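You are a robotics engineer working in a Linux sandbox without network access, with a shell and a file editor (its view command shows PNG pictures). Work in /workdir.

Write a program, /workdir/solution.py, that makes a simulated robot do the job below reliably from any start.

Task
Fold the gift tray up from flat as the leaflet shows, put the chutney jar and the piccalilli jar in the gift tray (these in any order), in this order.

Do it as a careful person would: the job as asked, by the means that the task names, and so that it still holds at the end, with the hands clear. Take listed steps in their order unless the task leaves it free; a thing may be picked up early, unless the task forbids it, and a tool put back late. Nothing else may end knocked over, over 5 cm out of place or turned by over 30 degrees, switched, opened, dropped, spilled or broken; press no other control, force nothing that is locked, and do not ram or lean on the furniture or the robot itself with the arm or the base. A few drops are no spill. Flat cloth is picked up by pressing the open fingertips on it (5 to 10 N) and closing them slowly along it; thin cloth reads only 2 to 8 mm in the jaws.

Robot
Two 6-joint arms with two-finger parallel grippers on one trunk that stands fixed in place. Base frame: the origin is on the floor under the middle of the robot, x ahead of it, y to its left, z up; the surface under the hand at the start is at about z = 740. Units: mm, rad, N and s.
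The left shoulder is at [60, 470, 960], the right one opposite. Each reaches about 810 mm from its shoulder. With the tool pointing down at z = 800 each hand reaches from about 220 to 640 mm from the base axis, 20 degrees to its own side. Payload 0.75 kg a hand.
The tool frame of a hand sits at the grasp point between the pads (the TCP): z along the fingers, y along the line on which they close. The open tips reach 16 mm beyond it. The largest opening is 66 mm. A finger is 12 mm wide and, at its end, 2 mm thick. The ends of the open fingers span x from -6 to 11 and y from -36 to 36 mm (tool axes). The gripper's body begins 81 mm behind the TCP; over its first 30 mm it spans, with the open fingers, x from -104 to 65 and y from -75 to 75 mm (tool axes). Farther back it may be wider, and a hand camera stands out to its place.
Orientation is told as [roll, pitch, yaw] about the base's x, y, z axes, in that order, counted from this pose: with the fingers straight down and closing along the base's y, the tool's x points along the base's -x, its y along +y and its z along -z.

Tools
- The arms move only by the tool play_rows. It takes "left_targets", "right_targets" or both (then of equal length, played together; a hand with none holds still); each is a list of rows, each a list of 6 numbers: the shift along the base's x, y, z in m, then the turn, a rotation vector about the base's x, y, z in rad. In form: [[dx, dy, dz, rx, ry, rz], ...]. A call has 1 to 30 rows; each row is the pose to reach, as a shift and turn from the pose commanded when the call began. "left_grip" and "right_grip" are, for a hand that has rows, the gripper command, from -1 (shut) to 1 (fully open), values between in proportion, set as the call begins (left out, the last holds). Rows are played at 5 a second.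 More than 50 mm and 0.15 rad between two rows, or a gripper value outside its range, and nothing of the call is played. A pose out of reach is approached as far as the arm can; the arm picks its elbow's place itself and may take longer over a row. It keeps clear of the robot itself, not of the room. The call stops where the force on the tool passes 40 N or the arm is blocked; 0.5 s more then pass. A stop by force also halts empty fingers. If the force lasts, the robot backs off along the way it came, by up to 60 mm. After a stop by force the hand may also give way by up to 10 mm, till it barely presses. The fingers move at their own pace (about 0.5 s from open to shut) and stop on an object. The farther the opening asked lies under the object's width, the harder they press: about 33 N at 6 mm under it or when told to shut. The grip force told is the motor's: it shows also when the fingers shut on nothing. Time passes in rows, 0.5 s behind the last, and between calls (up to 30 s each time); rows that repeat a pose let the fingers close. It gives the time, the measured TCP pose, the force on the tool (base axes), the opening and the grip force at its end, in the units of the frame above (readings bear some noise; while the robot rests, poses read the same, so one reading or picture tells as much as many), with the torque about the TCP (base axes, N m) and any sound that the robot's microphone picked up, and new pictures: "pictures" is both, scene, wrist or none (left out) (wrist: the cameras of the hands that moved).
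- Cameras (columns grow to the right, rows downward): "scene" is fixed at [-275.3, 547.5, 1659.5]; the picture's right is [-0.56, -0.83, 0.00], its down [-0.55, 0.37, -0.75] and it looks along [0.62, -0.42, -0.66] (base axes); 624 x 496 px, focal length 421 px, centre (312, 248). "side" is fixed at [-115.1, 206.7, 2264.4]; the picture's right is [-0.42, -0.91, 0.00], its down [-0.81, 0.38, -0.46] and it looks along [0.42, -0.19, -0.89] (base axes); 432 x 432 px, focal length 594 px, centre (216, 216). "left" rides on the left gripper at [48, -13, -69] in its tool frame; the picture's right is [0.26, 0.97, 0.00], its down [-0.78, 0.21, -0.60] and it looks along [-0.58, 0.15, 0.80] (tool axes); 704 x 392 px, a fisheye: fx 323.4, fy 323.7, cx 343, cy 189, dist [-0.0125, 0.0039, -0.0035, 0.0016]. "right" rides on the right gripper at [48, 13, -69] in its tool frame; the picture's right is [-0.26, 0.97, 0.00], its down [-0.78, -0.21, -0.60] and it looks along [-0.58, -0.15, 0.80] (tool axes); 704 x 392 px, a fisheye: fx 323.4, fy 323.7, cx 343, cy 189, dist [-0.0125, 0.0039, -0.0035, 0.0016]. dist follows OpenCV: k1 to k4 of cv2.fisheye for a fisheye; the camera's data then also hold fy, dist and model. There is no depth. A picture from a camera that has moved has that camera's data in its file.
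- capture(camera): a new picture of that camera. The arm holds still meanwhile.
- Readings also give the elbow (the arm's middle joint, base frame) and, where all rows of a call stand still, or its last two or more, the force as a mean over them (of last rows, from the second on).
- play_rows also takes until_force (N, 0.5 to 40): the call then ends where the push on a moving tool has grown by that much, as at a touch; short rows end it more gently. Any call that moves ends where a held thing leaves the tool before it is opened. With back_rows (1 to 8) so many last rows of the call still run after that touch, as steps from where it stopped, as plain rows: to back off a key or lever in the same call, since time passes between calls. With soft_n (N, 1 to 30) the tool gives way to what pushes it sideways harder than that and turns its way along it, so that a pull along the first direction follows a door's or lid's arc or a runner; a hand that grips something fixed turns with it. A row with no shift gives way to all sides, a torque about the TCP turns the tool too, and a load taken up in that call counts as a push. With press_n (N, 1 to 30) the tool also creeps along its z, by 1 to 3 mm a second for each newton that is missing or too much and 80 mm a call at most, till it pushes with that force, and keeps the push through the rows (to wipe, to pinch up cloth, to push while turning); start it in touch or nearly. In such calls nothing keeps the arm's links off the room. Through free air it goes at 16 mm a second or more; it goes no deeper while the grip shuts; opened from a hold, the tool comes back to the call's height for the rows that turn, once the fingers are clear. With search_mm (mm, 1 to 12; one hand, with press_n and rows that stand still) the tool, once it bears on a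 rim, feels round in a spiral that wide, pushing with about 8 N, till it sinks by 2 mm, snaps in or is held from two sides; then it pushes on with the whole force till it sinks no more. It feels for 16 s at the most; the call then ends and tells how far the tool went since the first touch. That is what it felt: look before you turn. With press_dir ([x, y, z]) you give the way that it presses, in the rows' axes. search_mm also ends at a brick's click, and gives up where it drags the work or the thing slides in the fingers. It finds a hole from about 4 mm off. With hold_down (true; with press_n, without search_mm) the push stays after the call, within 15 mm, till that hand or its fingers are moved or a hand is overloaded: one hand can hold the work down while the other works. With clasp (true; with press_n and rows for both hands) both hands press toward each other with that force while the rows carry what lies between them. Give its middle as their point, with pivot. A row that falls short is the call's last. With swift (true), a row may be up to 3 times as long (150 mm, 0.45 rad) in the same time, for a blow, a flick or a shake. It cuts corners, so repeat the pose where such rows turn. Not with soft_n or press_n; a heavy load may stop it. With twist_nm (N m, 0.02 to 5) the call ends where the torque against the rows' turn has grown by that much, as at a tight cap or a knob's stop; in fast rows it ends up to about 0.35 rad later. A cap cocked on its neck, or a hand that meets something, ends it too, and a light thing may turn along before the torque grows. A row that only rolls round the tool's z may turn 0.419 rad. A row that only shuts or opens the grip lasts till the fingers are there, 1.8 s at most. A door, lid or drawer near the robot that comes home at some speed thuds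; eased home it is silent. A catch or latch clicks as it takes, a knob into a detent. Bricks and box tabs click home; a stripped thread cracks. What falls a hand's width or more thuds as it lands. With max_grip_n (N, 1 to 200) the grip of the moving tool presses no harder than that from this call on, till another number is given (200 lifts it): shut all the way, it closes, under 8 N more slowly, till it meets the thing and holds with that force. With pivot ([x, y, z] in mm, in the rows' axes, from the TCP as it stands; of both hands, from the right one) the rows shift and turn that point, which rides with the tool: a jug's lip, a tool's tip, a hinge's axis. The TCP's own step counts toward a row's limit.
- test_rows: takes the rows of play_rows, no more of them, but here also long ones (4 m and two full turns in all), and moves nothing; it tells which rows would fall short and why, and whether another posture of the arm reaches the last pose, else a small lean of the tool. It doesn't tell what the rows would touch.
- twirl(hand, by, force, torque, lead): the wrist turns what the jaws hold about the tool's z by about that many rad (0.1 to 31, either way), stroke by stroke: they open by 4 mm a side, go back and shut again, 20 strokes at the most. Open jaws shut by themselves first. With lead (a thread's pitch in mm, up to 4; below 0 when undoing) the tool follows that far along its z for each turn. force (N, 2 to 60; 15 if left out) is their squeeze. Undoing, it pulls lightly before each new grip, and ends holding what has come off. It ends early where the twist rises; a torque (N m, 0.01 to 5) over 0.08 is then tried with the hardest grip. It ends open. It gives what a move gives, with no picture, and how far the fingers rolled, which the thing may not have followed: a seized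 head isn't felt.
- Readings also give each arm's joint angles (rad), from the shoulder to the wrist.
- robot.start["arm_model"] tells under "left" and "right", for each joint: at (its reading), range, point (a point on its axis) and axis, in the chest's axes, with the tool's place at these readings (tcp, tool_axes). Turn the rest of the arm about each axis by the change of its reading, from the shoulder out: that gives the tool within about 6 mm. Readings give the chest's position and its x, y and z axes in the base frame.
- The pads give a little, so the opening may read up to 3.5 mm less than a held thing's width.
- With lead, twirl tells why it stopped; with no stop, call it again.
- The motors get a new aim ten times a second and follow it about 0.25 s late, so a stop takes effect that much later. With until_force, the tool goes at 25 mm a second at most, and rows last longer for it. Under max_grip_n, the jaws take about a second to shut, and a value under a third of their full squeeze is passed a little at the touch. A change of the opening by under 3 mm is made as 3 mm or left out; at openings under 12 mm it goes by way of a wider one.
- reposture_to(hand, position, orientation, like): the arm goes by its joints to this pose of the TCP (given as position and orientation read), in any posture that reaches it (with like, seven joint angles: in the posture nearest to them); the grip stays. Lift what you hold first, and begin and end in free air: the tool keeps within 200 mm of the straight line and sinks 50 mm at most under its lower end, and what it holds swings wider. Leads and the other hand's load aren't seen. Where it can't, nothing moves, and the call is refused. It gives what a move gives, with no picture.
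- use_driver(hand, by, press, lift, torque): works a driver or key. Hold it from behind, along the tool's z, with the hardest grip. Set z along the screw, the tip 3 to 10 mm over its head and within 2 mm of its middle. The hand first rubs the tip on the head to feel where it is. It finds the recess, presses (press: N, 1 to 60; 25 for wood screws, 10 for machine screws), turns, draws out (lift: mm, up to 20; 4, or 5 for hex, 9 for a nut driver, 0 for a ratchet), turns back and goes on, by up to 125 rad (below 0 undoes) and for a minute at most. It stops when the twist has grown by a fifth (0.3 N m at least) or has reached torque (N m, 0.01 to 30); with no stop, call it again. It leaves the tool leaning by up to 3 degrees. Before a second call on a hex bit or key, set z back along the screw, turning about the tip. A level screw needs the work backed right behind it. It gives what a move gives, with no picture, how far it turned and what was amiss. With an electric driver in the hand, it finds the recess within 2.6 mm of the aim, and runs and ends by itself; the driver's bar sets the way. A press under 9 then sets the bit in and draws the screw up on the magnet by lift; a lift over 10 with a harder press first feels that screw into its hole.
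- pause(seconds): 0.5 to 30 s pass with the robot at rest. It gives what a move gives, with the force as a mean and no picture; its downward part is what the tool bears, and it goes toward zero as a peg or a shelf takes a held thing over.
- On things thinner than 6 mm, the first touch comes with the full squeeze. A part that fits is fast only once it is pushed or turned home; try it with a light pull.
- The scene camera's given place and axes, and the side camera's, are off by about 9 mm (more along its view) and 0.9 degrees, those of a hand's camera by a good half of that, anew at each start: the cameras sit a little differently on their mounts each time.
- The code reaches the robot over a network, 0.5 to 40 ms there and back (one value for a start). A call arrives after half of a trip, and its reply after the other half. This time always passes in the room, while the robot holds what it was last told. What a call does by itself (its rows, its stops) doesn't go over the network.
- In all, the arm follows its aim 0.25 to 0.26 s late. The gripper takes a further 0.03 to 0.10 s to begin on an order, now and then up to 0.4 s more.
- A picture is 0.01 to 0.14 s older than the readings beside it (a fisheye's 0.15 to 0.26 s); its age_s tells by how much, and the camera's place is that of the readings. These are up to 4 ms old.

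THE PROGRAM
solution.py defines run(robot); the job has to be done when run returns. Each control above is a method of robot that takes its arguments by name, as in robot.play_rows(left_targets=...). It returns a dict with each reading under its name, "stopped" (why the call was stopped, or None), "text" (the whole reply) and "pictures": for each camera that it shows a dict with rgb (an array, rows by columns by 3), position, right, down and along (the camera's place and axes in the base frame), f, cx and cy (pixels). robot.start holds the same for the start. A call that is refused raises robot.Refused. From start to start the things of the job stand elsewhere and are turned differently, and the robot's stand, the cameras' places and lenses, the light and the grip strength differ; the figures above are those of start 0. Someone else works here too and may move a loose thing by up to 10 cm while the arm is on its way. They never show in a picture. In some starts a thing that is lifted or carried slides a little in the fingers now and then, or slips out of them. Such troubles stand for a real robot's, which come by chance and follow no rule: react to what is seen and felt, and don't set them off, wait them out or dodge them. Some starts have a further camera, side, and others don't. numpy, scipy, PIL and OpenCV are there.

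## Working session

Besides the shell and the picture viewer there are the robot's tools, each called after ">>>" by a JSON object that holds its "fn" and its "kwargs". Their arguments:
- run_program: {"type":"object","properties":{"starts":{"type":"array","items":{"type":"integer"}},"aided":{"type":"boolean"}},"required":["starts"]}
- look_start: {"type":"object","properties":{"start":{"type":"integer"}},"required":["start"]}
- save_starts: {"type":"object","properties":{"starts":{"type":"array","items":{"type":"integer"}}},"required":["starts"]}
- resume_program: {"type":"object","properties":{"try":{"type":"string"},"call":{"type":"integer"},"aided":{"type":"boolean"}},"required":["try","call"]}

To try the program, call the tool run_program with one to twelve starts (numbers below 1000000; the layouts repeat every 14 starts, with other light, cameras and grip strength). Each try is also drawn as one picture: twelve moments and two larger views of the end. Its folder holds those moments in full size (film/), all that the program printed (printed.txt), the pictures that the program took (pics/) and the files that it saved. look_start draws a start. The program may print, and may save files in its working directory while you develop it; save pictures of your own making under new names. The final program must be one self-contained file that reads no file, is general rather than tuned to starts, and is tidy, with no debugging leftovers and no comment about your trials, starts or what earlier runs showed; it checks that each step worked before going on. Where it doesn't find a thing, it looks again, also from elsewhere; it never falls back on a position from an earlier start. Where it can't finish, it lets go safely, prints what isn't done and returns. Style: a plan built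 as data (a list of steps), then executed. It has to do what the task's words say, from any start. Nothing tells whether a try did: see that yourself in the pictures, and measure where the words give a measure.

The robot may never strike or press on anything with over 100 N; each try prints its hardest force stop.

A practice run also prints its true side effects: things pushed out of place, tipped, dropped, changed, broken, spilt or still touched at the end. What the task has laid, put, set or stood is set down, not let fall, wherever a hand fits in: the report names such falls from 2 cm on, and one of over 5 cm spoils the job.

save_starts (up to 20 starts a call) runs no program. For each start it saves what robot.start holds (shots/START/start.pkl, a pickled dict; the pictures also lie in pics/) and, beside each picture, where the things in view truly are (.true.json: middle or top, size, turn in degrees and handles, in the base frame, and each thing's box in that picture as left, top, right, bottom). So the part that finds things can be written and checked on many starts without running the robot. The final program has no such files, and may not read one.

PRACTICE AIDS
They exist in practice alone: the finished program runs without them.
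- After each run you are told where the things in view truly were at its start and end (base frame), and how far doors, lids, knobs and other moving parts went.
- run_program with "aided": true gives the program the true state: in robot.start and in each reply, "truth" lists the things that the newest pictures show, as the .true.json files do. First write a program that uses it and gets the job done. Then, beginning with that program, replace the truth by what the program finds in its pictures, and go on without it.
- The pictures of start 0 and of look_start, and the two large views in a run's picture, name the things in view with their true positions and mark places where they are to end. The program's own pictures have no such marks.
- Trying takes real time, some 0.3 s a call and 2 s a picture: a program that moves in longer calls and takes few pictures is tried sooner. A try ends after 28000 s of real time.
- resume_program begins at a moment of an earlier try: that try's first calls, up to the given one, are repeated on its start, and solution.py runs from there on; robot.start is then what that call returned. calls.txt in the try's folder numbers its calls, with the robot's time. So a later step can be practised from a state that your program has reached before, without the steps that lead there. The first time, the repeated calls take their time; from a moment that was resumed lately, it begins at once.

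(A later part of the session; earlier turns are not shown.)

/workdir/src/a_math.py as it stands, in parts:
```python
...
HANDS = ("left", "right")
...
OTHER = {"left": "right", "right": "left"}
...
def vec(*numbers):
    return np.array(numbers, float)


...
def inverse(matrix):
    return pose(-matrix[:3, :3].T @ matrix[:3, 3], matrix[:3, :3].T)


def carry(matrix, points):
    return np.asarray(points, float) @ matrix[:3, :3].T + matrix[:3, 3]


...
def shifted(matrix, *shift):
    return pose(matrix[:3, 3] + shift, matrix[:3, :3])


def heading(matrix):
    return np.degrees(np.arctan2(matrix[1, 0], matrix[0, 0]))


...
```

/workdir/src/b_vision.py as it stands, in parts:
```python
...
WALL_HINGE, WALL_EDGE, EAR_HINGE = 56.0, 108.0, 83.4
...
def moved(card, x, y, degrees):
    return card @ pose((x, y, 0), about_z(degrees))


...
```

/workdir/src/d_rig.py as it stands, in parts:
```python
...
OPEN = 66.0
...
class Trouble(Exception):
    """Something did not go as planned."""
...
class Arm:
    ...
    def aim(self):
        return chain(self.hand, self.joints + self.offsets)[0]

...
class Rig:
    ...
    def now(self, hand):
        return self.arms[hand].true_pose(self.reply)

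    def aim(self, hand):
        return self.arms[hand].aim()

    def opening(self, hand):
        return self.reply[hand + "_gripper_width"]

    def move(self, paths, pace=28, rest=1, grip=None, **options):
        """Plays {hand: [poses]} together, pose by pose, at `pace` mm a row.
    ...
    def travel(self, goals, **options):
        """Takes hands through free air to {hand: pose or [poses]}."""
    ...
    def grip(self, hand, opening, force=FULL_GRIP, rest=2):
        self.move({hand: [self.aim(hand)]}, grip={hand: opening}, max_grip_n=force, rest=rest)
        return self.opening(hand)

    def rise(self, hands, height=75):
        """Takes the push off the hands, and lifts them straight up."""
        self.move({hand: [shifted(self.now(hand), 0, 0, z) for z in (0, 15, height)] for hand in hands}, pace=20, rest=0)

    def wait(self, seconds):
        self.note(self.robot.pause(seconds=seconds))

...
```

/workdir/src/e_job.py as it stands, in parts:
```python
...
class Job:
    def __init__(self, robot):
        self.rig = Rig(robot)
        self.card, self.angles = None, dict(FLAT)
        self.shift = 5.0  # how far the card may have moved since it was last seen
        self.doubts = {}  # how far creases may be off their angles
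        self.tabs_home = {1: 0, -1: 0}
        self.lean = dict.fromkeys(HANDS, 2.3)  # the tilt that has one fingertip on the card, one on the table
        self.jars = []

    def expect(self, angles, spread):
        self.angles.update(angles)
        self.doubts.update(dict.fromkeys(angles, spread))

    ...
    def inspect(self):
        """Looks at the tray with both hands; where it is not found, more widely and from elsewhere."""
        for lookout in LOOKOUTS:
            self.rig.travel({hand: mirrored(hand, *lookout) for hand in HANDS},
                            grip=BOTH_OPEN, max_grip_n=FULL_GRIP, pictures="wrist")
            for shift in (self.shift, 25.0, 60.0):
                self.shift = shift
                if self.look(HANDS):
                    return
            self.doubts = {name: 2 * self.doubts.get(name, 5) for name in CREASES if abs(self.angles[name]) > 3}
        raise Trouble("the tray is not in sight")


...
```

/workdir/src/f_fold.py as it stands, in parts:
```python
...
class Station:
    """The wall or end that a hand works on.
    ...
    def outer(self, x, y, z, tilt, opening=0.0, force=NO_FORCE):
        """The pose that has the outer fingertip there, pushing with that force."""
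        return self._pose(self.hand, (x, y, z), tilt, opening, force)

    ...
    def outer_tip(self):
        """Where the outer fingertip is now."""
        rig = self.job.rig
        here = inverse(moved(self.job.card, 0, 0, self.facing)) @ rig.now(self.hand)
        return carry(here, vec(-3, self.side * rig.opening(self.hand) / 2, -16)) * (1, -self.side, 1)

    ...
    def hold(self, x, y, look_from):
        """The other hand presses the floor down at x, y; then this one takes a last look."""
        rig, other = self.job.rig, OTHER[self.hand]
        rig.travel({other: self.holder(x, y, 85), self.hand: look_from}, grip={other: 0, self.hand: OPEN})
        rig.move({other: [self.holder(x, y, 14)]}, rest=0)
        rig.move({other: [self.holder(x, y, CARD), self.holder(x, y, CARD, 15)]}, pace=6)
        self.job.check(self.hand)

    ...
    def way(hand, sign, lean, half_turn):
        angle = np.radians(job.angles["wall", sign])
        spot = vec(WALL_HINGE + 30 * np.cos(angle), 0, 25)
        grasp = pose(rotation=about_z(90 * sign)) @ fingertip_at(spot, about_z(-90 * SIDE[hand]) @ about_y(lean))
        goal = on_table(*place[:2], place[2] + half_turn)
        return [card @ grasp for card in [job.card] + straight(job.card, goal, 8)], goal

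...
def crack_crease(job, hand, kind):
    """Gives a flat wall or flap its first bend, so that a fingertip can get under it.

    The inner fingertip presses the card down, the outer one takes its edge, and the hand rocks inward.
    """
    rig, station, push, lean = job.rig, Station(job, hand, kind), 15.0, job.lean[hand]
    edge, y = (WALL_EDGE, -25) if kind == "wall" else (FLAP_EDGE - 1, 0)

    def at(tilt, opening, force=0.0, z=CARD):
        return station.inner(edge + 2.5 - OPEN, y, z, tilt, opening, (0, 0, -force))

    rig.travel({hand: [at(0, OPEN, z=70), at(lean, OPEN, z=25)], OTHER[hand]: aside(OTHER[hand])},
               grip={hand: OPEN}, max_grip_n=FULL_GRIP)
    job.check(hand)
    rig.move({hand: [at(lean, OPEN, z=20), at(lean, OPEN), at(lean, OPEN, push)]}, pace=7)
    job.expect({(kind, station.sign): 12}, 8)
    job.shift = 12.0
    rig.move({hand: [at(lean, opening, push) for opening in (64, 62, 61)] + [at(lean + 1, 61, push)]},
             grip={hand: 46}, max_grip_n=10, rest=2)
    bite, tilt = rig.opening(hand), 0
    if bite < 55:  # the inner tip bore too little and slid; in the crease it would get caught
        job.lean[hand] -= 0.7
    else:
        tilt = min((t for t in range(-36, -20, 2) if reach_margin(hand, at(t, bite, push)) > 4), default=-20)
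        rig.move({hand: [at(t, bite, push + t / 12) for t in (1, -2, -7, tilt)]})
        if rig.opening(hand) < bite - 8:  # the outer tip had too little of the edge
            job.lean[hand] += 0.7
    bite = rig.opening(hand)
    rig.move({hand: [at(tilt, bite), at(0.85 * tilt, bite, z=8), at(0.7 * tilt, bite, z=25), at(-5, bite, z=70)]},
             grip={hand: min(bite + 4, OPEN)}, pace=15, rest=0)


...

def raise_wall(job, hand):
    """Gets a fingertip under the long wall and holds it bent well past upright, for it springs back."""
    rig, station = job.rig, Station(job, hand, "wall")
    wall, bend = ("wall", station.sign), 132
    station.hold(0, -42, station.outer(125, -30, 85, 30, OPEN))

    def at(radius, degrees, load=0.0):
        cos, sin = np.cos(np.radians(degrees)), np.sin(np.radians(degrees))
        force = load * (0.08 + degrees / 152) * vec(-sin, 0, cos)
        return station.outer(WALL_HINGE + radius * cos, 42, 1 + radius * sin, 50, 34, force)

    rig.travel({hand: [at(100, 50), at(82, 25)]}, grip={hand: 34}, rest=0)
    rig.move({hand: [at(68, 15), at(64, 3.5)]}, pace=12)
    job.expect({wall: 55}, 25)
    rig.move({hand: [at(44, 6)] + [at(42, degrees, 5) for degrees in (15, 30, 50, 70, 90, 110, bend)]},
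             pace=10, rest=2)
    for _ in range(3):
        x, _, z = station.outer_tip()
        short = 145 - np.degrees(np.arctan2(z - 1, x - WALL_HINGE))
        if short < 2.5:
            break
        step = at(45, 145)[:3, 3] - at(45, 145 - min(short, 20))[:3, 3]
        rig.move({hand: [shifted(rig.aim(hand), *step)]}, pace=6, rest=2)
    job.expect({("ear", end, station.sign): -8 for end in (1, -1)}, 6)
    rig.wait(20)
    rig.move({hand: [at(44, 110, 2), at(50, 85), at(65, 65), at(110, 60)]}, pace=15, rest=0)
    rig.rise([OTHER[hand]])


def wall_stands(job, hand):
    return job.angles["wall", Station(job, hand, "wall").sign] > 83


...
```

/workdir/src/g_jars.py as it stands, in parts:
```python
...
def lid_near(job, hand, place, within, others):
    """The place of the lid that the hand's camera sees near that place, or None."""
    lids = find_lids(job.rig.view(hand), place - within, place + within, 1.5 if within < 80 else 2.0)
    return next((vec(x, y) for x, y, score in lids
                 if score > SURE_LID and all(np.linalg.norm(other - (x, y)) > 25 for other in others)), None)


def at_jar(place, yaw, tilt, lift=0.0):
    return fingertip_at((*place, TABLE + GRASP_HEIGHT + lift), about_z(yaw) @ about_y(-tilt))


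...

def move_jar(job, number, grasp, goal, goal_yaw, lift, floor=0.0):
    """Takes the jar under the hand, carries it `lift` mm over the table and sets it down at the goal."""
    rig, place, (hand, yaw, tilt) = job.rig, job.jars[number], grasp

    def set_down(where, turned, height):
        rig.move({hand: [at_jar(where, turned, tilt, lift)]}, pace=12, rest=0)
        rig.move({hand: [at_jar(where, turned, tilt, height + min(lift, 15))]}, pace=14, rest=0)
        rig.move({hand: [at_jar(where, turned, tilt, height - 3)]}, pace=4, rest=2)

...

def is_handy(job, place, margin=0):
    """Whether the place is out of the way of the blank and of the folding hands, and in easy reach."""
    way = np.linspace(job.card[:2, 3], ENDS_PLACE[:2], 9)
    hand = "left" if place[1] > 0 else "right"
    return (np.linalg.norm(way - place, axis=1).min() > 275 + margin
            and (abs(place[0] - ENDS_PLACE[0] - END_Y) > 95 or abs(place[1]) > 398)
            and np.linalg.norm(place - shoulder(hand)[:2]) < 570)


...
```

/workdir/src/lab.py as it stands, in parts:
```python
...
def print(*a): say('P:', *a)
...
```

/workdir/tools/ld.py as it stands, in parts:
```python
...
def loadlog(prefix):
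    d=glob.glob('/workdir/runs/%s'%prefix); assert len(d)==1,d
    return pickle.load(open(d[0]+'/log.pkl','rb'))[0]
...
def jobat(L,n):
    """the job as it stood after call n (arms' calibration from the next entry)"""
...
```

```bash
cd /workdir && cat > tools/raises.py <<'EOF'
import sys; exec(open('/workdir/tools/ld.py').read())
for d in sorted(glob.glob('/workdir/runs/%s*'%sys.argv[1])):
    L=loadlog(d.split('/')[-1]); out=open(d+'/out.txt').read().split('\n')
    for k,e in enumerate(L):
        if e['name']=='pause' and e['kw']['seconds']==20:
            hand='left' if 'left_targets' in L[k-1]['kw'] else 'right'
            s=''; j=k-1
            while len(L[j]['kw'][hand+'_targets'])<10: j-=1
            for ee in L[j:k+1]:
                job=jobat(L,ee['n']); st=Station(job,hand,'wall'); o=st.outer_tip(); fr=moved(job.card,0,0,st.facing)
                s+=' | r%.0f a%.0f y%.0f'%(np.hypot(o[0]-56,o[2]-1),np.degrees(np.arctan2(o[2]-1,o[0]-56)),o[1])
            hp=carry(inverse(fr)@job.rig.now(OTHER[hand]),vec(-3,0,-16)); j0=jobat(L,L[j-2]['n']); h0=carry(inverse(fr)@j0.rig.now(OTHER[hand]),vec(-3,0,-16))
            print(d[-2:],e['n'],hand[0],s,'F',(fr[:3,:3].T@ee['r'][hand+'_contact_force']).round(0),'holder',h0.round(0),hp.round(0),' '.join(w for w in [l for l in out[e['line']:] if l.startswith('   L')][0].split() if w[0]=='W'))
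EOF
python3 tools/raises.py 034
```

```text
42 62 r  | r59 a148 y34 | r59 a150 y34 F [ 0. -3.  5.] holder [ -6. -40.   3.] [ -6. -40.   3.] W-=68
42 73 r  | r63 a150 y33 | r63 a152 y33 F [ 1. -2.  5.] holder [ -3. -43.   3.] [ -4. -43.   3.] W-=68
42 84 r  | r61 a149 y32 | r62 a150 y32 F [-1. -1.  6.] holder [ -2. -42.   3.] [ -3. -42.   3.] W-=68
43 69 r  | r50 a145 y34 | r51 a147 y34 F [ 3. -5.  4.] holder [ -3. -42.   3.] [ -4. -42.   2.] W-=88
43 94 l  | r52 a145 y35 | r53 a148 y35 F [3. 2. 5.] holder [-4. 42.  1.] [-5. 42.  1.] W-=88 W+=89
44 100 r  | r52 a144 y35 | r52 a147 y35 F [ 3. -2.  5.] holder [ -1. -43.   3.] [ -3. -42.   2.] W-=88
44 146 l  | r50 a145 y33 | r50 a149 y33 F [ 3. -1.  4.] holder [-7. 41.  1.] [-7. 41.  1.] W-=87 W+=90
46 56 r  | r50 a143 y35 | r51 a146 y36 F [ 3. -3.  4.] holder [ -4. -45.   3.] [ -5. -44.   3.] W-=88
46 81 l  | r53 a145 y35 | r53 a148 y36 F [3. 3. 4.] holder [-5. 44.  3.] [-6. 44.  3.] W-=88 W+=89
48 53 r  | r52 a144 y34 | r52 a147 y35 F [ 3. -3.  4.] holder [ -5. -41.   1.] [ -7. -40.   1.] W+=87
48 78 l  | r50 a143 y35 | r51 a146 y35 F [3. 2. 5.] holder [-3. 44.  2.] [-4. 44.  2.] W-=87 W+=87
49 75 r  | r52 a143 y35 | r52 a145 y35 F [ 3. -2.  4.] holder [ -6. -42.   1.] [ -6. -42.   2.] W-=87
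49 100 l  | r50 a144 y35 | r51 a147 y35 F [3. 3. 5.] holder [-4. 43.  1.] [-5. 43.  1.] W-=86 W+=88
51 33 r  | r51 a144 y36 | r52 a147 y36 F [ 2. -3.  4.] holder [ -6. -40.   2.] [ -6. -40.   2.] W-=88
51 84 l  | r51 a144 y34 | r52 a147 y34 F [3. 3. 4.] holder [-5. 42.  3.] [-5. 42.  3.] W-=88 W+=88
53 45 r  | r52 a143 y35 | r53 a146 y36 F [ 3. -2.  4.] holder [ -2. -43.   3.] [ -4. -44.   3.] W-=87
53 77 l  | r51 a143 y33 | r51 a146 y34 F [3. 3. 5.] holder [-5. 43.  2.] [-6. 43.  1.] W-=86 W+=87
```

```bash
cd /workdir && sed -n 14,30p runs/034_start43/out.txt | cut -c1-140; echo; sed -n 22,33p runs/034_start49/out.txt | cut -c1-120; echo; sed -n 94,110p runs/034_start48/out.txt | cut -c1-120; cat > tools/raw.py <<'EOF'
# usage: raw.py RUN from to : fingertip middle (true frame estimate) and readings
import sys; exec(open('/workdir/tools/ld.py').read())
L=loadlog(sys.argv[1]); a,b=int(sys.argv[2]),int(sys.argv[3])
for e in L:
    if not a<=e['n']<=b or e['name']!='play_rows': continue
    job=jobat(L,e['n']); r=e['r']
    for h in HANDS:
        if h+'_targets' in e['kw']:
            P=job.rig.now(h); print(e['n'],h[0],'rows',len(e['kw'][h+'_targets']),'t%.0f'%r['time'],'tip',carry(P,vec(-3,0,-16)).round(0),'aim',carry(job.rig.aim(h),vec(-3,0,-16)).round(0),'yaw %.0f'%heading(P),'w %.1f G %.0f'%(job.rig.opening(h),r[h+'_grasp_force']),'F',np.round(r[h+'_contact_force']),(r['stopped'] or '')[:40],r.get('heard') or '')
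EOF
```

```text
P: clear the left jar out of the way
   lids9 (353 243 0.70 err -5 3) true 358,240,762 450,-316,762
   lids20 (346 429 0.72 err -8 2) true 354,427,762 450,-316,762
   L21 lr ok 261 1.00 (413 7 57) err [-0.8  0.5  0. ] 
## 3 call 21 t=49
P: clear the right jar out of the way
   lids23 (447 -311 0.75 err -3 5) true 354,427,762 450,-316,762
P:   stopped in row 9 (right hand): the force on the tool passed its limit at 48 N (the readings are from after the stop); the commanded pos
   L27 lr ok 250 1.00 (413 7 57) err [-1.   0.7  0.1] 
P: clear the right jar out of the way
   lids29 true 354,427,762 461,-259,762
   lids30 (346 430 0.61 err -8 3) true 354,427,762 461,-259,762
   lids30 (458 -253 0.59 err -3 6) true 354,427,762 461,-259,762
   lids32 (457 -254 0.74 err -4 5) true 354,427,762 461,-259,762
   lids43 (429 -418 0.74 err -3 4) true 354,427,762 432,-422,762
   L44 lr ok 260 1.00 (413 7 57) err [-0.7  0.5  0. ] 
## 4 call 44 t=92

   L35 lr ok 229 0.99 (426 84 112) err [ 0.9 -0.2  0. ] 
## 4 call 35 t=72
P: turn a long wall to the right hand
   L40 lr ok 256 1.00 (357 -10 66) err [ 0.7  0.7 -0.3] 
P: turn a long wall to the right hand
P:   stopped in row 6 (left hand): the force on the tool passed its limit at 40 N (the readings are from after the stop)
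   L48 lr ok 262 1.00 (358 -14 57) err [ 0.7  0.3 -0.1] 
P: turn a long wall to the right hand
   L53 lr ok 273 1.00 (359 -6 27) err [1.3 0.4 0.1] 
## 5 call 53 t=108
P: lift the edge of the long wall on the right
   L55 r ok 81 1.00 (359 -6 27) err [-0.3  1.6  0.1] 

   lids223 (383 35 0.88 err 4 4) true 379,31,764 547,-341,762
   L224 lr ok 198 0.79 (386 0 91) err [ 1.1  2.4 -0.6] e--=90 e-+=90(+3) e+-=90(+4) e++=90(+4) E-=90 E+=90 F-=91 F+=90 T
## 21 call 224 t=558
P: put the right jar in the tray
   lids226 (554 -338 0.68 err 7 3) true 379,31,764 547,-341,762
P:   the fingers shut on nothing
   L231 lr ok 203 0.82 (386 0 91) err [ 1.1  2.6 -0.5] e--=90 e-+=90(+3) e+-=90(+4) e++=90(+4) E-=90 E+=90 F-=91 F+=90 T
P: put the right jar in the tray
   lids233 (580 -290 0.45 err 6 2) true 379,31,764 574,-292,762
   lids235 (581 -289 0.71 err 7 3) true 379,31,764 574,-292,762
   lids247 (380 -32 0.92 err 4 4) true 379,31,764 376,-36,764
   L248 lr ok 211 0.88 (386 0 91) err [ 0.5  2.5 -0.7] e--=90 e-+=90(+3) e+-=90(+4) e++=90(+4) E-=90 E+=90 F-=91 F+=90 T
P: The tray is folded and holds both jars.
```

```bash
cd /workdir && python3 tools/raw.py 034_start43 22 27; echo; python3 tools/raw.py 034_start48 225 231; echo; python3 tools/raw.py 034_start49 41 47; python3 - <<'EOF'
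exec(open('/workdir/tools/ld.py').read())
for run,a,b in (('034_start43',21,27),('034_start48',224,231)):
    for e in loadlog(run):
        if a<=e['n']<=b: print(run[-2:],e['n'],e['name'],list(e['r']['pictures']),[(t['name'][:4],t['centre']) for t in e['r'].get('truth') or [] if t['name'].endswith('jar')])
EOF
```

```text
22 l rows 12 t53 tip [381. 331. 918.] aim [379. 333. 914.] yaw -60 w 65.8 G 0 F [ 6. -3. -0.]  
22 r rows 12 t53 tip [ 447. -310.  841.] aim [ 448. -310.  841.] yaw 22 w 66.1 G 0 F [-1. -0.  2.]  
24 r rows 9 t55 tip [ 456. -307.  786.] aim [ 447. -311.  756.] yaw 24 w 66.1 G 0 F [-2. -1.  6.] stopped in row 9 (right hand): the force 
25 r rows 3 t56 tip [ 458. -307.  787.] aim [ 456. -307.  786.] yaw 24 w 66.1 G 0 F [-4. -1.  2.]  
26 r rows 5 t58 tip [ 460. -308.  851.] aim [ 454. -308.  854.] yaw 23 w 66.1 G 0 F [-0.  0. -4.]  
27 l rows 12 t60 tip [374. 168. 883.] aim [374. 168. 889.] yaw -65 w 65.8 G 0 F [-5.  4. -1.]  
27 r rows 12 t60 tip [ 379. -166.  888.] aim [ 374. -168.  889.] yaw 64 w 66.1 G 0 F [-5. -4.  0.]  

225 l rows 15 t562 tip [378. 331. 918.] aim [379. 333. 914.] yaw -60 w 65.9 G 0 F [ 6. -4. -1.]  
225 r rows 15 t562 tip [ 555. -338.  838.] aim [ 555. -336.  841.] yaw 15 w 65.9 G 0 F [-8. -2. -0.]  
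227 r rows 9 t564 tip [ 553. -339.  756.] aim [ 554. -338.  756.] yaw 15 w 65.9 G 0 F [0. 0. 2.]  
228 r rows 7 t568 tip [ 550. -339.  752.] aim [ 554. -338.  756.] yaw 15 w 0.0 G 6 F [3. 0. 1.]  
229 r rows 3 t570 tip [ 550. -340.  752.] aim [ 554. -338.  756.] yaw 15 w 9.9 G 0 F [-4. -0.  0.]  
230 r rows 8 t572 tip [ 550. -339.  851.] aim [ 551. -339.  854.] yaw 14 w 9.9 G 0 F [ 0.  0. -4.]  
231 l rows 15 t575 tip [374. 169. 888.] aim [374. 168. 889.] yaw -65 w 65.9 G 0 F [-3.  3. -0.]  
231 r rows 15 t575 tip [ 372. -167.  888.] aim [ 374. -168.  889.] yaw 65 w 65.9 G 0 F [ 4.  3. -1.]  

41 l rows 10 t87 tip [326.  77. 753.] aim [328.  74. 754.] yaw -60 w 0.0 G 26 F [ 2. -0.  2.]  
41 r rows 10 t87 tip [383. -93. 754.] aim [385. -92. 754.] yaw 60 w 0.0 G 25 F [0. 0. 3.]  
42 l rows 4 t89 tip [325.  77. 743.] aim [322.  82. 732.] yaw -60 w 0.0 G 25 F [ 0.  0. 16.]  
42 r rows 4 t89 tip [382. -93. 743.] aim [ 379. -100.  731.] yaw 61 w 0.0 G 25 F [1. 3. 8.]  
43 l rows 9 t90 tip [342.  80. 744.] aim [396.  97. 734.] yaw -62 w 0.0 G 0 F [-0. -0.  1.] stopped in row 6 (left hand): the force  
43 r rows 9 t90 tip [365. -97. 746.] aim [310. -82. 732.] yaw 59 w 0.0 G 26 F [-2. -4.  2.] stopped in row 6 (left hand): the force  
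44 l rows 3 t91 tip [344.  77. 745.] aim [342.  80. 744.] yaw -62 w 9.9 G 0 F [ 1. -1. -1.]  
45 l rows 8 t94 tip [340.  85. 854.] aim [335.  90. 854.] yaw -62 w 9.9 G 0 F [ 0. -0. -4.]  
46 r rows 3 t95 tip [369. -95. 747.] aim [365. -97. 746.] yaw 59 w 9.9 G 0 F [-2. -3.  1.]  
47 r rows 8 t97 tip [ 367. -104.  851.] aim [ 360. -108.  854.] yaw 59 w 9.9 G 0 F [ 1.  1. -4.]  
43 21 play_rows ['right', 'left'] [('chut', [354.0, 427.0, 762.0]), ('picc', [450.0, -316.0, 762.0])]
43 22 play_rows [] [('chut', [354.0, 427.0, 762.0]), ('picc', [450.0, -316.0, 762.0])]
43 23 capture ['right'] [('chut', [354.0, 427.0, 762.0]), ('picc', [450.0, -316.0, 762.0])]
43 24 play_rows [] [('chut', [354.0, 427.0, 762.0]), ('picc', [459.0, -260.0, 763.0])]
43 25 play_rows [] [('chut', [354.0, 427.0, 762.0]), ('picc', [461.0, -259.0, 762.0])]
43 26 play_rows [] [('chut', [354.0, 427.0, 762.0]), ('picc', [461.0, -259.0, 762.0])]
43 27 play_rows ['right', 'left'] [('chut', [354.0, 427.0, 762.0]), ('picc', [461.0, -259.0, 762.0])]
48 224 play_rows ['right', 'left'] [('chut', [379.0, 31.0, 764.0]), ('picc', [547.0, -341.0, 762.0])]
48 225 play_rows [] [('chut', [379.0, 31.0, 764.0]), ('picc', [547.0, -341.0, 762.0])]
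48 226 capture ['right'] [('chut', [379.0, 31.0, 764.0]), ('picc', [547.0, -341.0, 762.0])]
48 227 play_rows [] [('chut', [379.0, 31.0, 764.0]), ('picc', [574.0, -292.0, 762.0])]
48 228 play_rows [] [('chut', [379.0, 31.0, 764.0]), ('picc', [574.0, -292.0, 762.0])]
48 229 play_rows [] [('chut', [379.0, 31.0, 764.0]), ('picc', [574.0, -292.0, 762.0])]
48 230 play_rows [] [('chut', [379.0, 31.0, 764.0]), ('picc', [574.0, -292.0, 762.0])]
48 231 play_rows ['right', 'left'] [('chut', [379.0, 31.0, 764.0]), ('picc', [574.0, -292.0, 762.0])]
```

```bash
cd /workdir && cat > tools/sub.py <<'EOF'
def sub(f,a,b):
    f='/workdir/src/'+f; s=open(f).read(); assert s.count(a)==1,(f,a,s.count(a)); open(f,'w').write(s.replace(a,b))
def between(f,a,b,new):
    f='/workdir/src/'+f; s=open(f).read(); i=s.index(a); j=s.index(b,i) if b else len(s); open(f,'w').write(s[:i]+new+s[j:])
EOF
python3 - <<'EOF'
exec(open('/workdir/tools/ld.py').read())
for d in sorted(glob.glob('/workdir/runs/034*')):
    L=loadlog(d.split('/')[-1]); s=''
    for k,e in enumerate(L):
        if e['name']=='play_rows' and e['kw'].get('max_grip_n')==10 and 'max_grip_n' not in L[k+1]['kw'] and not any(g in L[k+1]['kw'] for g in ('left_grip','right_grip')):
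            h='left' if 'left_targets' in e['kw'] else 'right'; s+=' %s%s'%(h[0],np.round(L[k+1]['r'][h+'_contact_force']).astype(int))
    print(d[-2:],s)
EOF
python3 tools/raw.py 034_start44 70 71; python3 tools/raw.py 034_start44 121 122; sed -n '/^def match_roughly/,/^class Fit/p' src/b_vision.py
```

```text
42  r[ 0 -7 20] r[  0 -10  21]
43  r[ -2 -10  24] l[-3 16 26] r[ -6 -12  25] l[-6 11 25]
44  r[ 0 -7 15] r[ -3 -11  21] r[3 4 4] r[ -3 -13  23] l[-2  8 21] l[ 2 -3  5] l[-4 12 24] r[-4 -8 22] l[-4  8 26]
46  r[ -3 -12  24] l[ 0  9 24] r[ -5 -13  24] l[-2  6 25]
48  r[ 0 -4 15] l[-1  8 24] r[ -8 -13  24] l[-6 13 26]
49  r[-1 -4 15] r[ -3 -13  23] l[-5 13 24] r[ -7 -11  24] l[-6 12 24]
51  r[ -3 -14  24] l[-3 11 22] l[-1 11 23] r[ -6 -12  25] l[-7 13 24]
53  r[ -1 -10  22] l[-4 13 23] l[-3 14 24] r[ -6 -12  24] l[-8 13 25]
70 r rows 6 t149 tip [369. -70. 741.] aim [366. -81. 720.] yaw 28 w 55.3 G 7 F [-4. -2. 20.]  
71 r rows 8 t150 tip [370. -68. 744.] aim [348. -55. 734.] yaw 28 w 51.7 G 4 F [3. 4. 4.] stopped in row 5 (right hand): the force 
121 l rows 6 t274 tip [375.  78. 741.] aim [373.  89. 721.] yaw -29 w 55.8 G 6 F [-2.  2. 18.]  
122 l rows 8 t275 tip [376.  76. 747.] aim [354.  63. 735.] yaw -29 w 54.4 G 0 F [ 2. -3.  5.] stopped in row 5 (left hand): the force  
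def match_roughly(views, card, angles, free, shift):
    """Slides and bends the card, by a search of drawn guesses, till it covers the red best.

    free is {crease: spread in degrees}; shift is the spread of its place in mm.
    """
    prior = vec(0, 0, 0, *[angles[name] for name in free])
    spread = vec(shift, shift, shift / 2, *free.values())

    def state(guess):
        values = prior + spread * guess
        return moved(card, *values[:3]), {**angles, **dict(zip(free, values[3:]))}

    draw = np.random.default_rng(0)
    middle, cloud = np.zeros(len(prior)), np.eye(len(prior))
    for _ in range(16):
        guesses = draw.multivariate_normal(middle, cloud, 30 + int(shift))
        worth = [overlap(views, *state(guess)) - 6 * guess @ guess for guess in guesses]
        best = guesses[np.argsort(worth)[-8:]]
        cloud = 0.5 * cloud + 0.5 * (best - middle).T @ (best - middle) / len(best)
        middle = best.mean(0)
    return state(middle)


class Fit:
```

```bash
cd /workdir && python3 - <<'EOF'
exec(open('tools/sub.py').read())
f='e_job.py'
sub(f,'''        self.lean = dict.fromkeys(HANDS, 2.3)  # the tilt that has one fingertip on the card, one on the table
''','''        # The tilt that has one fingertip on the card and the other on the table.
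        self.lean = {(hand, kind): tilt for hand in HANDS for kind, tilt in (("wall", 2.1), ("flap", 1.6))}
''')
sub(f,'for shift in (self.shift, 25.0, 60.0):','for shift in (min(self.shift, 25.0), 40.0, 90.0):')
f='f_fold.py'
sub(f,'15.0, job.lean[hand]','15.0, job.lean[hand, kind]')
sub(f,'''    if bite < 55:  # the inner tip bore too little and slid; in the crease it would get caught
        job.lean[hand] -= 0.7''','''    if bite < 56:  # the inner tip bore too little and slid; in the crease it would get caught
        job.lean[hand, kind] -= 0.6''')
sub(f,'''        if rig.opening(hand) < bite - 8:  # the outer tip had too little of the edge
            job.lean[hand] += 0.7''','''        if rig.opening(hand) < bite - 9:  # the outer tip had too little of the edge
            job.lean[hand, kind] += 0.25''')
between(f,'def raise_wall','def wall_stands','''def raise_wall(job, hand):
    """Gets a fingertip under the long wall and holds it bent well past upright, for it springs back."""
    rig, station = job.rig, Station(job, hand, "wall")
    station.hold(0, -42, station.outer(125, -30, 85, 30, OPEN))

    def at(radius, degrees, load=0.0):
        cos, sin = np.cos(np.radians(degrees)), np.sin(np.radians(degrees))
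        force = load * (0.08 + degrees / 152) * vec(-sin, 0, cos)
        return station.outer(WALL_HINGE + radius * cos, 42, 1 + radius * sin, 50, 34, force)

    rig.travel({hand: [at(100, 50), at(82, 25)]}, grip={hand: 34}, rest=0)
    rig.move({hand: [at(68, 15), at(64, 3.5)]}, pace=12)
    job.expect({("wall", station.sign): 55}, 25)
    rig.move({hand: [at(44, 6)] + [at(41, degrees, 3.5) for degrees in (15, 30, 50, 70, 90, 110, 125, 138)]},
             pace=10, rest=2)
    for _ in range(4):
        x, _, z = station.outer_tip() - (WALL_HINGE, 0, 1)
        radius, degrees = np.hypot(x, z), np.degrees(np.arctan2(z, x))
        if degrees > 144.5 and radius < 51:
            break
        step = at(min(radius, 46), 147)[:3, 3] - at(radius, max(degrees, 127))[:3, 3]
        rig.move({hand: [shifted(rig.aim(hand), *step)]}, pace=6, rest=2)
    job.expect({("ear", end, station.sign): -8 for end in (1, -1)}, 6)
    rig.wait(20)
    rig.move({hand: [at(44, 110, 2), at(50, 85), at(65, 65), at(110, 60)]}, pace=15, rest=0)
    rig.rise([OTHER[hand]])


''')
f='g_jars.py'
between(f,'def move_jar','def is_handy','''def pick_jar(job, number, hand, yaw, tilt):
    """Lowers the open hand round the jar, feeling for its lid, shuts it and lifts the jar just off the table."""
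    rig, place = job.rig, job.jars[number]
    rig.move({hand: [at_jar(place, yaw, tilt, 45)]}, pace=14, rest=0)
    rig.move({hand: [at_jar(place, yaw, tilt)]}, pace=4, rest=2, until_force=15)
    if rig.grip(hand, 0, 20, rest=6) < 34:
        raise Trouble("the fingers shut on nothing")
    rig.move({hand: [at_jar(place, yaw, tilt, CARRY_HEIGHT)]}, pace=8, rest=0)


def set_jar_down(job, number, hand, target):
    """Lowers the held jar till it stands at the target, lets go and looks at it."""
    rig = job.rig
    rig.move({hand: [shifted(target, 0, 0, 10)]}, pace=14, rest=0)
    rig.move({hand: [shifted(target, 0, 0, -3)]}, pace=4, rest=2)
    job.jars[number] = place = carry(target, vec(-3, 0, -16))[:2]
    rig.grip(hand, 58, rest=3)
    rig.rise([hand], 85)
    rig.grip(hand, OPEN, rest=1)
    seen = lid_near(job, hand, place, 40, [])
    if seen is None:
        job.jars[number] = None
        raise Trouble("the jar is not seen where it was set down")
    job.jars[number] = seen


def move_jar(job, number, grasp, way):
    """Takes the jar under the hand; way() carries it and returns the hand's pose for setting it down."""
    rig, place, (hand, yaw, tilt) = job.rig, job.jars[number], grasp
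    pick_jar(job, number, *grasp)
    try:
        target = way()
    except Slipped:
        job.jars[number] = None
        raise
    except Trouble:  # it is still held: back to where it stood
        lift = rig.now(hand)[2, 3] - at_jar(place, yaw, tilt)[2, 3] + 10
        rig.move({hand: [shifted(rig.now(hand), 0, 0, 10), at_jar(place, yaw, tilt, lift)]}, pace=12)
        set_jar_down(job, number, hand, at_jar(place, yaw, tilt))
        raise
    set_jar_down(job, number, hand, target)


''')
EOF
sed -n '/^def search_jars/,/^def at_jar/p' src/g_jars.py | head -5; sed -n '/^def find_lids/,$p' src/b_vision.py; sed -n 1,140p src/b_vision.py
```

```text
def search_jars(job, known):
    """Looks around till the jars that are not among the known places are found; returns their places."""
    rig, found = job.rig, []
    for lookout in JAR_LOOKOUTS:
        rig.travel({hand: mirrored(hand, *lookout) for hand in HANDS}, grip=BOTH_OPEN, pictures="wrist")
def find_lids(view, low, high, cell=2.0, height=JAR_HEIGHT):
    """The lids of upright jars between the corners low and high, best first: (x, y, score from 0 to 1)."""
    pad = int(32 / cell)
    xs, ys = (np.arange(a - pad * cell, b + pad * cell, cell) for a, b in zip(low, high))
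    grid = np.stack([*np.meshgrid(xs, ys, indexing="ij"), np.full((len(xs), len(ys)), TABLE + height)], -1)
    placed = carry(inverse(view.pose), grid)
    pixels = view.project(placed).astype(np.float32)
    rgb = cv2.remap(cv2.GaussianBlur(view.rgb, (0, 0), 0.8), pixels, None, cv2.INTER_LINEAR)
    known = cv2.remap(view.usable, pixels, None, cv2.INTER_NEAREST) * (rgb[..., 0] > 20)
    known *= view.pose[2, 3] - grid[..., 2] > 0.42 * np.linalg.norm(placed, axis=-1)
    tone = np.log(rgb + 12)
    yellow = tone @ vec(-1, 1.6, -0.6)
    wood = (view.pale > 0.55) & (view.red > 100)
    yellow[rgb[..., 1] < 0.55 * rgb[..., 0]] = np.median(view.tone[wood] @ vec(-1, 1.6, -0.6))
    layers = np.dstack([tone, yellow, known]).astype(np.float32)

    def ring(radius):
        ways = [about_z(degrees)[:2, 0] * radius / cell + pad for degrees in range(0, 360, 15)]
        return np.array([layers[i:i + len(xs) - 2 * pad, j:j + len(ys) - 2 * pad] for i, j in np.rint(ways).astype(int)])

    core, inner, outer, around = ring(9), ring(JAR_RADIUS - 2.5), ring(JAR_RADIUS + 2.5), ring(30)
    seen = inner[..., 4] * outer[..., 4]
    step = np.linalg.norm((inner - outer)[..., :4] * (1, 1, 1, 2), axis=-1)
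    drift = np.linalg.norm((inner - core)[..., :4] * (1, 1, 1, 2), axis=-1)
    edge = np.sort(seen * (step - 0.5 * drift) / (step + 0.5 * drift + 0.05), axis=0)[3:16].mean(0)
    golden = np.minimum(core[..., 3].mean(0), inner[..., 3].mean(0)) - np.percentile(around[..., 3], 35, axis=0)
    score = edge * np.clip(golden / 0.04, 0, 1) * (core[..., 0].min(0) > np.log(90))
    score *= ((core[..., 0] - core[..., 2]).mean(0) > 0.12) & ((core[..., 0] - core[..., 1]).max(0) < 0.33)
    lids = []
    while len(lids) < 3 and score.max() > 0.1:
        i, j = np.unravel_index(np.argmax(score), score.shape)
        near = np.zeros(score.shape)
        cv2.circle(near, (int(j), int(i)), int(35 / cell), 1, -1)
        weight = near * np.maximum(score - 0.7 * score[i, j], 0)
        lids.append((*np.tensordot(weight, grid[pad:-pad, pad:-pad, :2], 2) / weight.sum(), score[i, j]))
        score = score * (1 - near)
    return lids

# ----------------------------------------------------------------------------
# Pictures
# ----------------------------------------------------------------------------


COARSE = 3  # pixels to a cell of the coarse picture


class View:
    """A picture with its lens, and its pose as the robot gives it."""

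    def __init__(self, picture):
        self.rgb = np.asarray(picture["rgb"]).astype(np.float32)
        self.red = self.rgb[..., 0]
        self.pale = (self.rgb[..., 1] + 1) / (self.red + 2)  # low on the red card
        self.tone = np.log(self.rgb + 12)
        self.focal = vec(picture["f"], picture.get("fy", picture["f"]))
        self.centre = vec(picture["cx"], picture["cy"])
        self.dist = picture["dist"] if picture.get("model") == "fisheye" else None
        axes = np.array([picture[k] for k in ("right", "down", "along")], float).T
        self.pose = pose(picture["position"], Rotation.from_matrix(axes).as_matrix())
        self.usable = np.ones(self.red.shape, np.uint8)

    def _bent(self, angle):
        k, a = self.dist, angle * angle
        return angle * (1 + a * (k[0] + a * (k[1] + a * (k[2] + a * k[3]))))

    def project(self, points):
        """Pixels of points given in the camera's axes."""
        if self.dist is None:
            depth = np.maximum(points[..., 2:], 1.0)
            return self.centre + self.focal * points[..., :2] / depth
        radius = np.hypot(points[..., 0], points[..., 1]) + 1e-9
        angle = np.minimum(np.arctan2(radius, points[..., 2]), 1.5)
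        return self.centre + self.focal * points[..., :2] * (self._bent(angle) / radius)[..., None]

    def rays(self, pixels):
        """Unit directions, in the camera's axes, of pixels."""
        flat = (np.asarray(pixels, float) - self.centre) / self.focal
        if self.dist is None:
            return unit(np.concatenate([flat, np.ones_like(flat[..., :1])], -1))
        radius = np.linalg.norm(flat, axis=-1, keepdims=True) + 1e-9
        angle = radius.copy()
        for _ in range(4):
            angle += radius - self._bent(angle)
        return np.concatenate([flat / radius * np.sin(angle), np.cos(angle)], -1)

    @staticmethod
    def sample(image, pixels, order=1):
        return map_coordinates(image, [pixels[..., 1], pixels[..., 0]], order=order, cval=0)

    @cached_property
    def votes(self):
        """A coarse picture: 1 on the card's red, -1 on the ground, 0 where that cannot be told."""
        votes = ((self.pale < 0.46) & (self.red > 35)) * 1.0 - ((self.pale > 0.55) & (self.red > 75))
        return cv2.resize((votes * self.usable).astype(np.float32), None, fx=1 / COARSE, fy=1 / COARSE,
                          interpolation=cv2.INTER_AREA)

    def card_to_ground(self, inner, outer):
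        return ((self.sample(self.pale, inner) < 0.46) & (self.sample(self.pale, outer) > 0.55)
                & (self.sample(self.red, inner) > 30) & (self.sample(self.red, outer) > 75)
                & (self.sample(self.usable, outer, 0) > 0))

    def cover(self, points, margin):
        """Marks the convex body with these corners (camera's axes) as hiding the scene."""
        steps = np.linspace(0, 1, 5)[:, None, None, None]
        dense = (points[:, None] * steps + points[None] * (1 - steps)).reshape(-1, 3)
        dense = dense[dense[:, 2] > 5]
        if len(dense) > 2:
            hull = cv2.convexHull(np.clip(self.project(dense), -3000, 3000).astype(np.int32))
            cv2.fillConvexPoly(self.usable, hull, 0)
            cv2.polylines(self.usable, [hull], True, 0, 2 * margin)


def find_steps(view, image, pixels, normals, reach, accept):
    """Looks along each normal for the best step up in `image`.

    accept(inner, outer) gets the pixels on both sides of each candidate.
    Returns the places of the steps, and which of them were found.
    """
    offsets = np.arange(-reach - 3, reach + 3.01, 0.5)
    line = pixels[:, None] + normals[:, None] * offsets[None, :, None]
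    values = view.sample(image, line)
    rise = values[:, 8:-4] - values[:, 4:-8]
    rise = rise * accept(line[:, 2:-10], line[:, 10:-2])
    best = np.argmax(rise * (1 - 0.4 * np.abs(offsets[6:-6]) / reach), axis=1)
    rows = np.arange(len(pixels))
    window = values[rows[:, None], best[:, None] + np.arange(3, 10)]
    slope = np.maximum(np.diff(window, axis=1), 0) ** 2 + 1e-12
    place = offsets[best + 6] + slope @ np.linspace(-1.25, 1.25, 6) / slope.sum(1)
    return pixels + normals * place[:, None], rise[rows, best] > 0


def fit_edges(predict, values, prior, spread, found, normals, scale):
    """Robust least squares: moves the predicted pixels onto the found edges."""
    values = values.copy()
    for _ in range(4):
        here = predict(values)
        miss = ((here - found) * normals).sum(1)
        slopes = np.stack([((predict(values + 1e-3 * step) - here) * normals).sum(1) * 1e3
                           for step in np.diag(spread)], 1)
        weight = 1 / (1 + (miss / scale) ** 2) / (2 * scale) ** 2
        normal = slopes.T @ (slopes * weight[:, None]) + np.eye(len(values))
        values -= spread * np.linalg.solve(normal, slopes.T @ (miss * weight) + (values - prior) / spread)
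    miss = ((predict(values) - found) * normals).sum(1)
    return values, miss, np.linalg.inv(normal) * np.outer(spread, spread)


# ----------------------------------------------------------------------------
# The gripper, in the hand frame. A finger's y counts from its pad outward.
# ----------------------------------------------------------------------------

TIP_NEAR, TIP_FAR = vec(-7.9, 0, -16), vec(1.8, 0, -16)
FINGER_EDGES = [(vec(-7.9, 1.95, -16), vec(-17.6, 22.4, 31.7), 12),
                (TIP_NEAR, TIP_FAR, 6),
                (TIP_FAR, vec(19, 4.7, 31.7), 12)]
FINGER_BLADE = np.array([TIP_NEAR, TIP_FAR, (-7.9, 2, -16), (1.8, 2, -16),
                         (-19, 5, 38), (-19, 25, 38), (27, 7, 55), (27, 28, 55)], float)
FINGER_HEEL = np.array([(x, y, z) for y in (5.5, 28)
                        for x, z in ((-19, 34), (-29, 42), (-31, 50), (-26, 58), (27, 58))], float)


def on_finger(points, side, opening):
    return (points + vec(0, opening / 2, 0)) * vec(1, side, 1)


def calibrate_mount(view, mount, opening):
    """The pose of a hand camera in the hand frame, from its view of the open fingers."""
    points, along, inside = [], [], []
    for side in (1, -1):
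        for start, end, count in FINGER_EDGES:
            for share in np.linspace(0.15, 0.8, count):
                points.append(on_finger(start + share * (end - start), side, opening))
                along.append(unit(end - start) * vec(1, side, 1))
                inside.append(on_finger(vec(-1, 5, 5), side, opening))
    points, along, inside = np.array(points), np.array(along), np.array(inside)

    def seen(values, what):
        return view.project(carry(inverse(mount @ nudge(values)), what))
```

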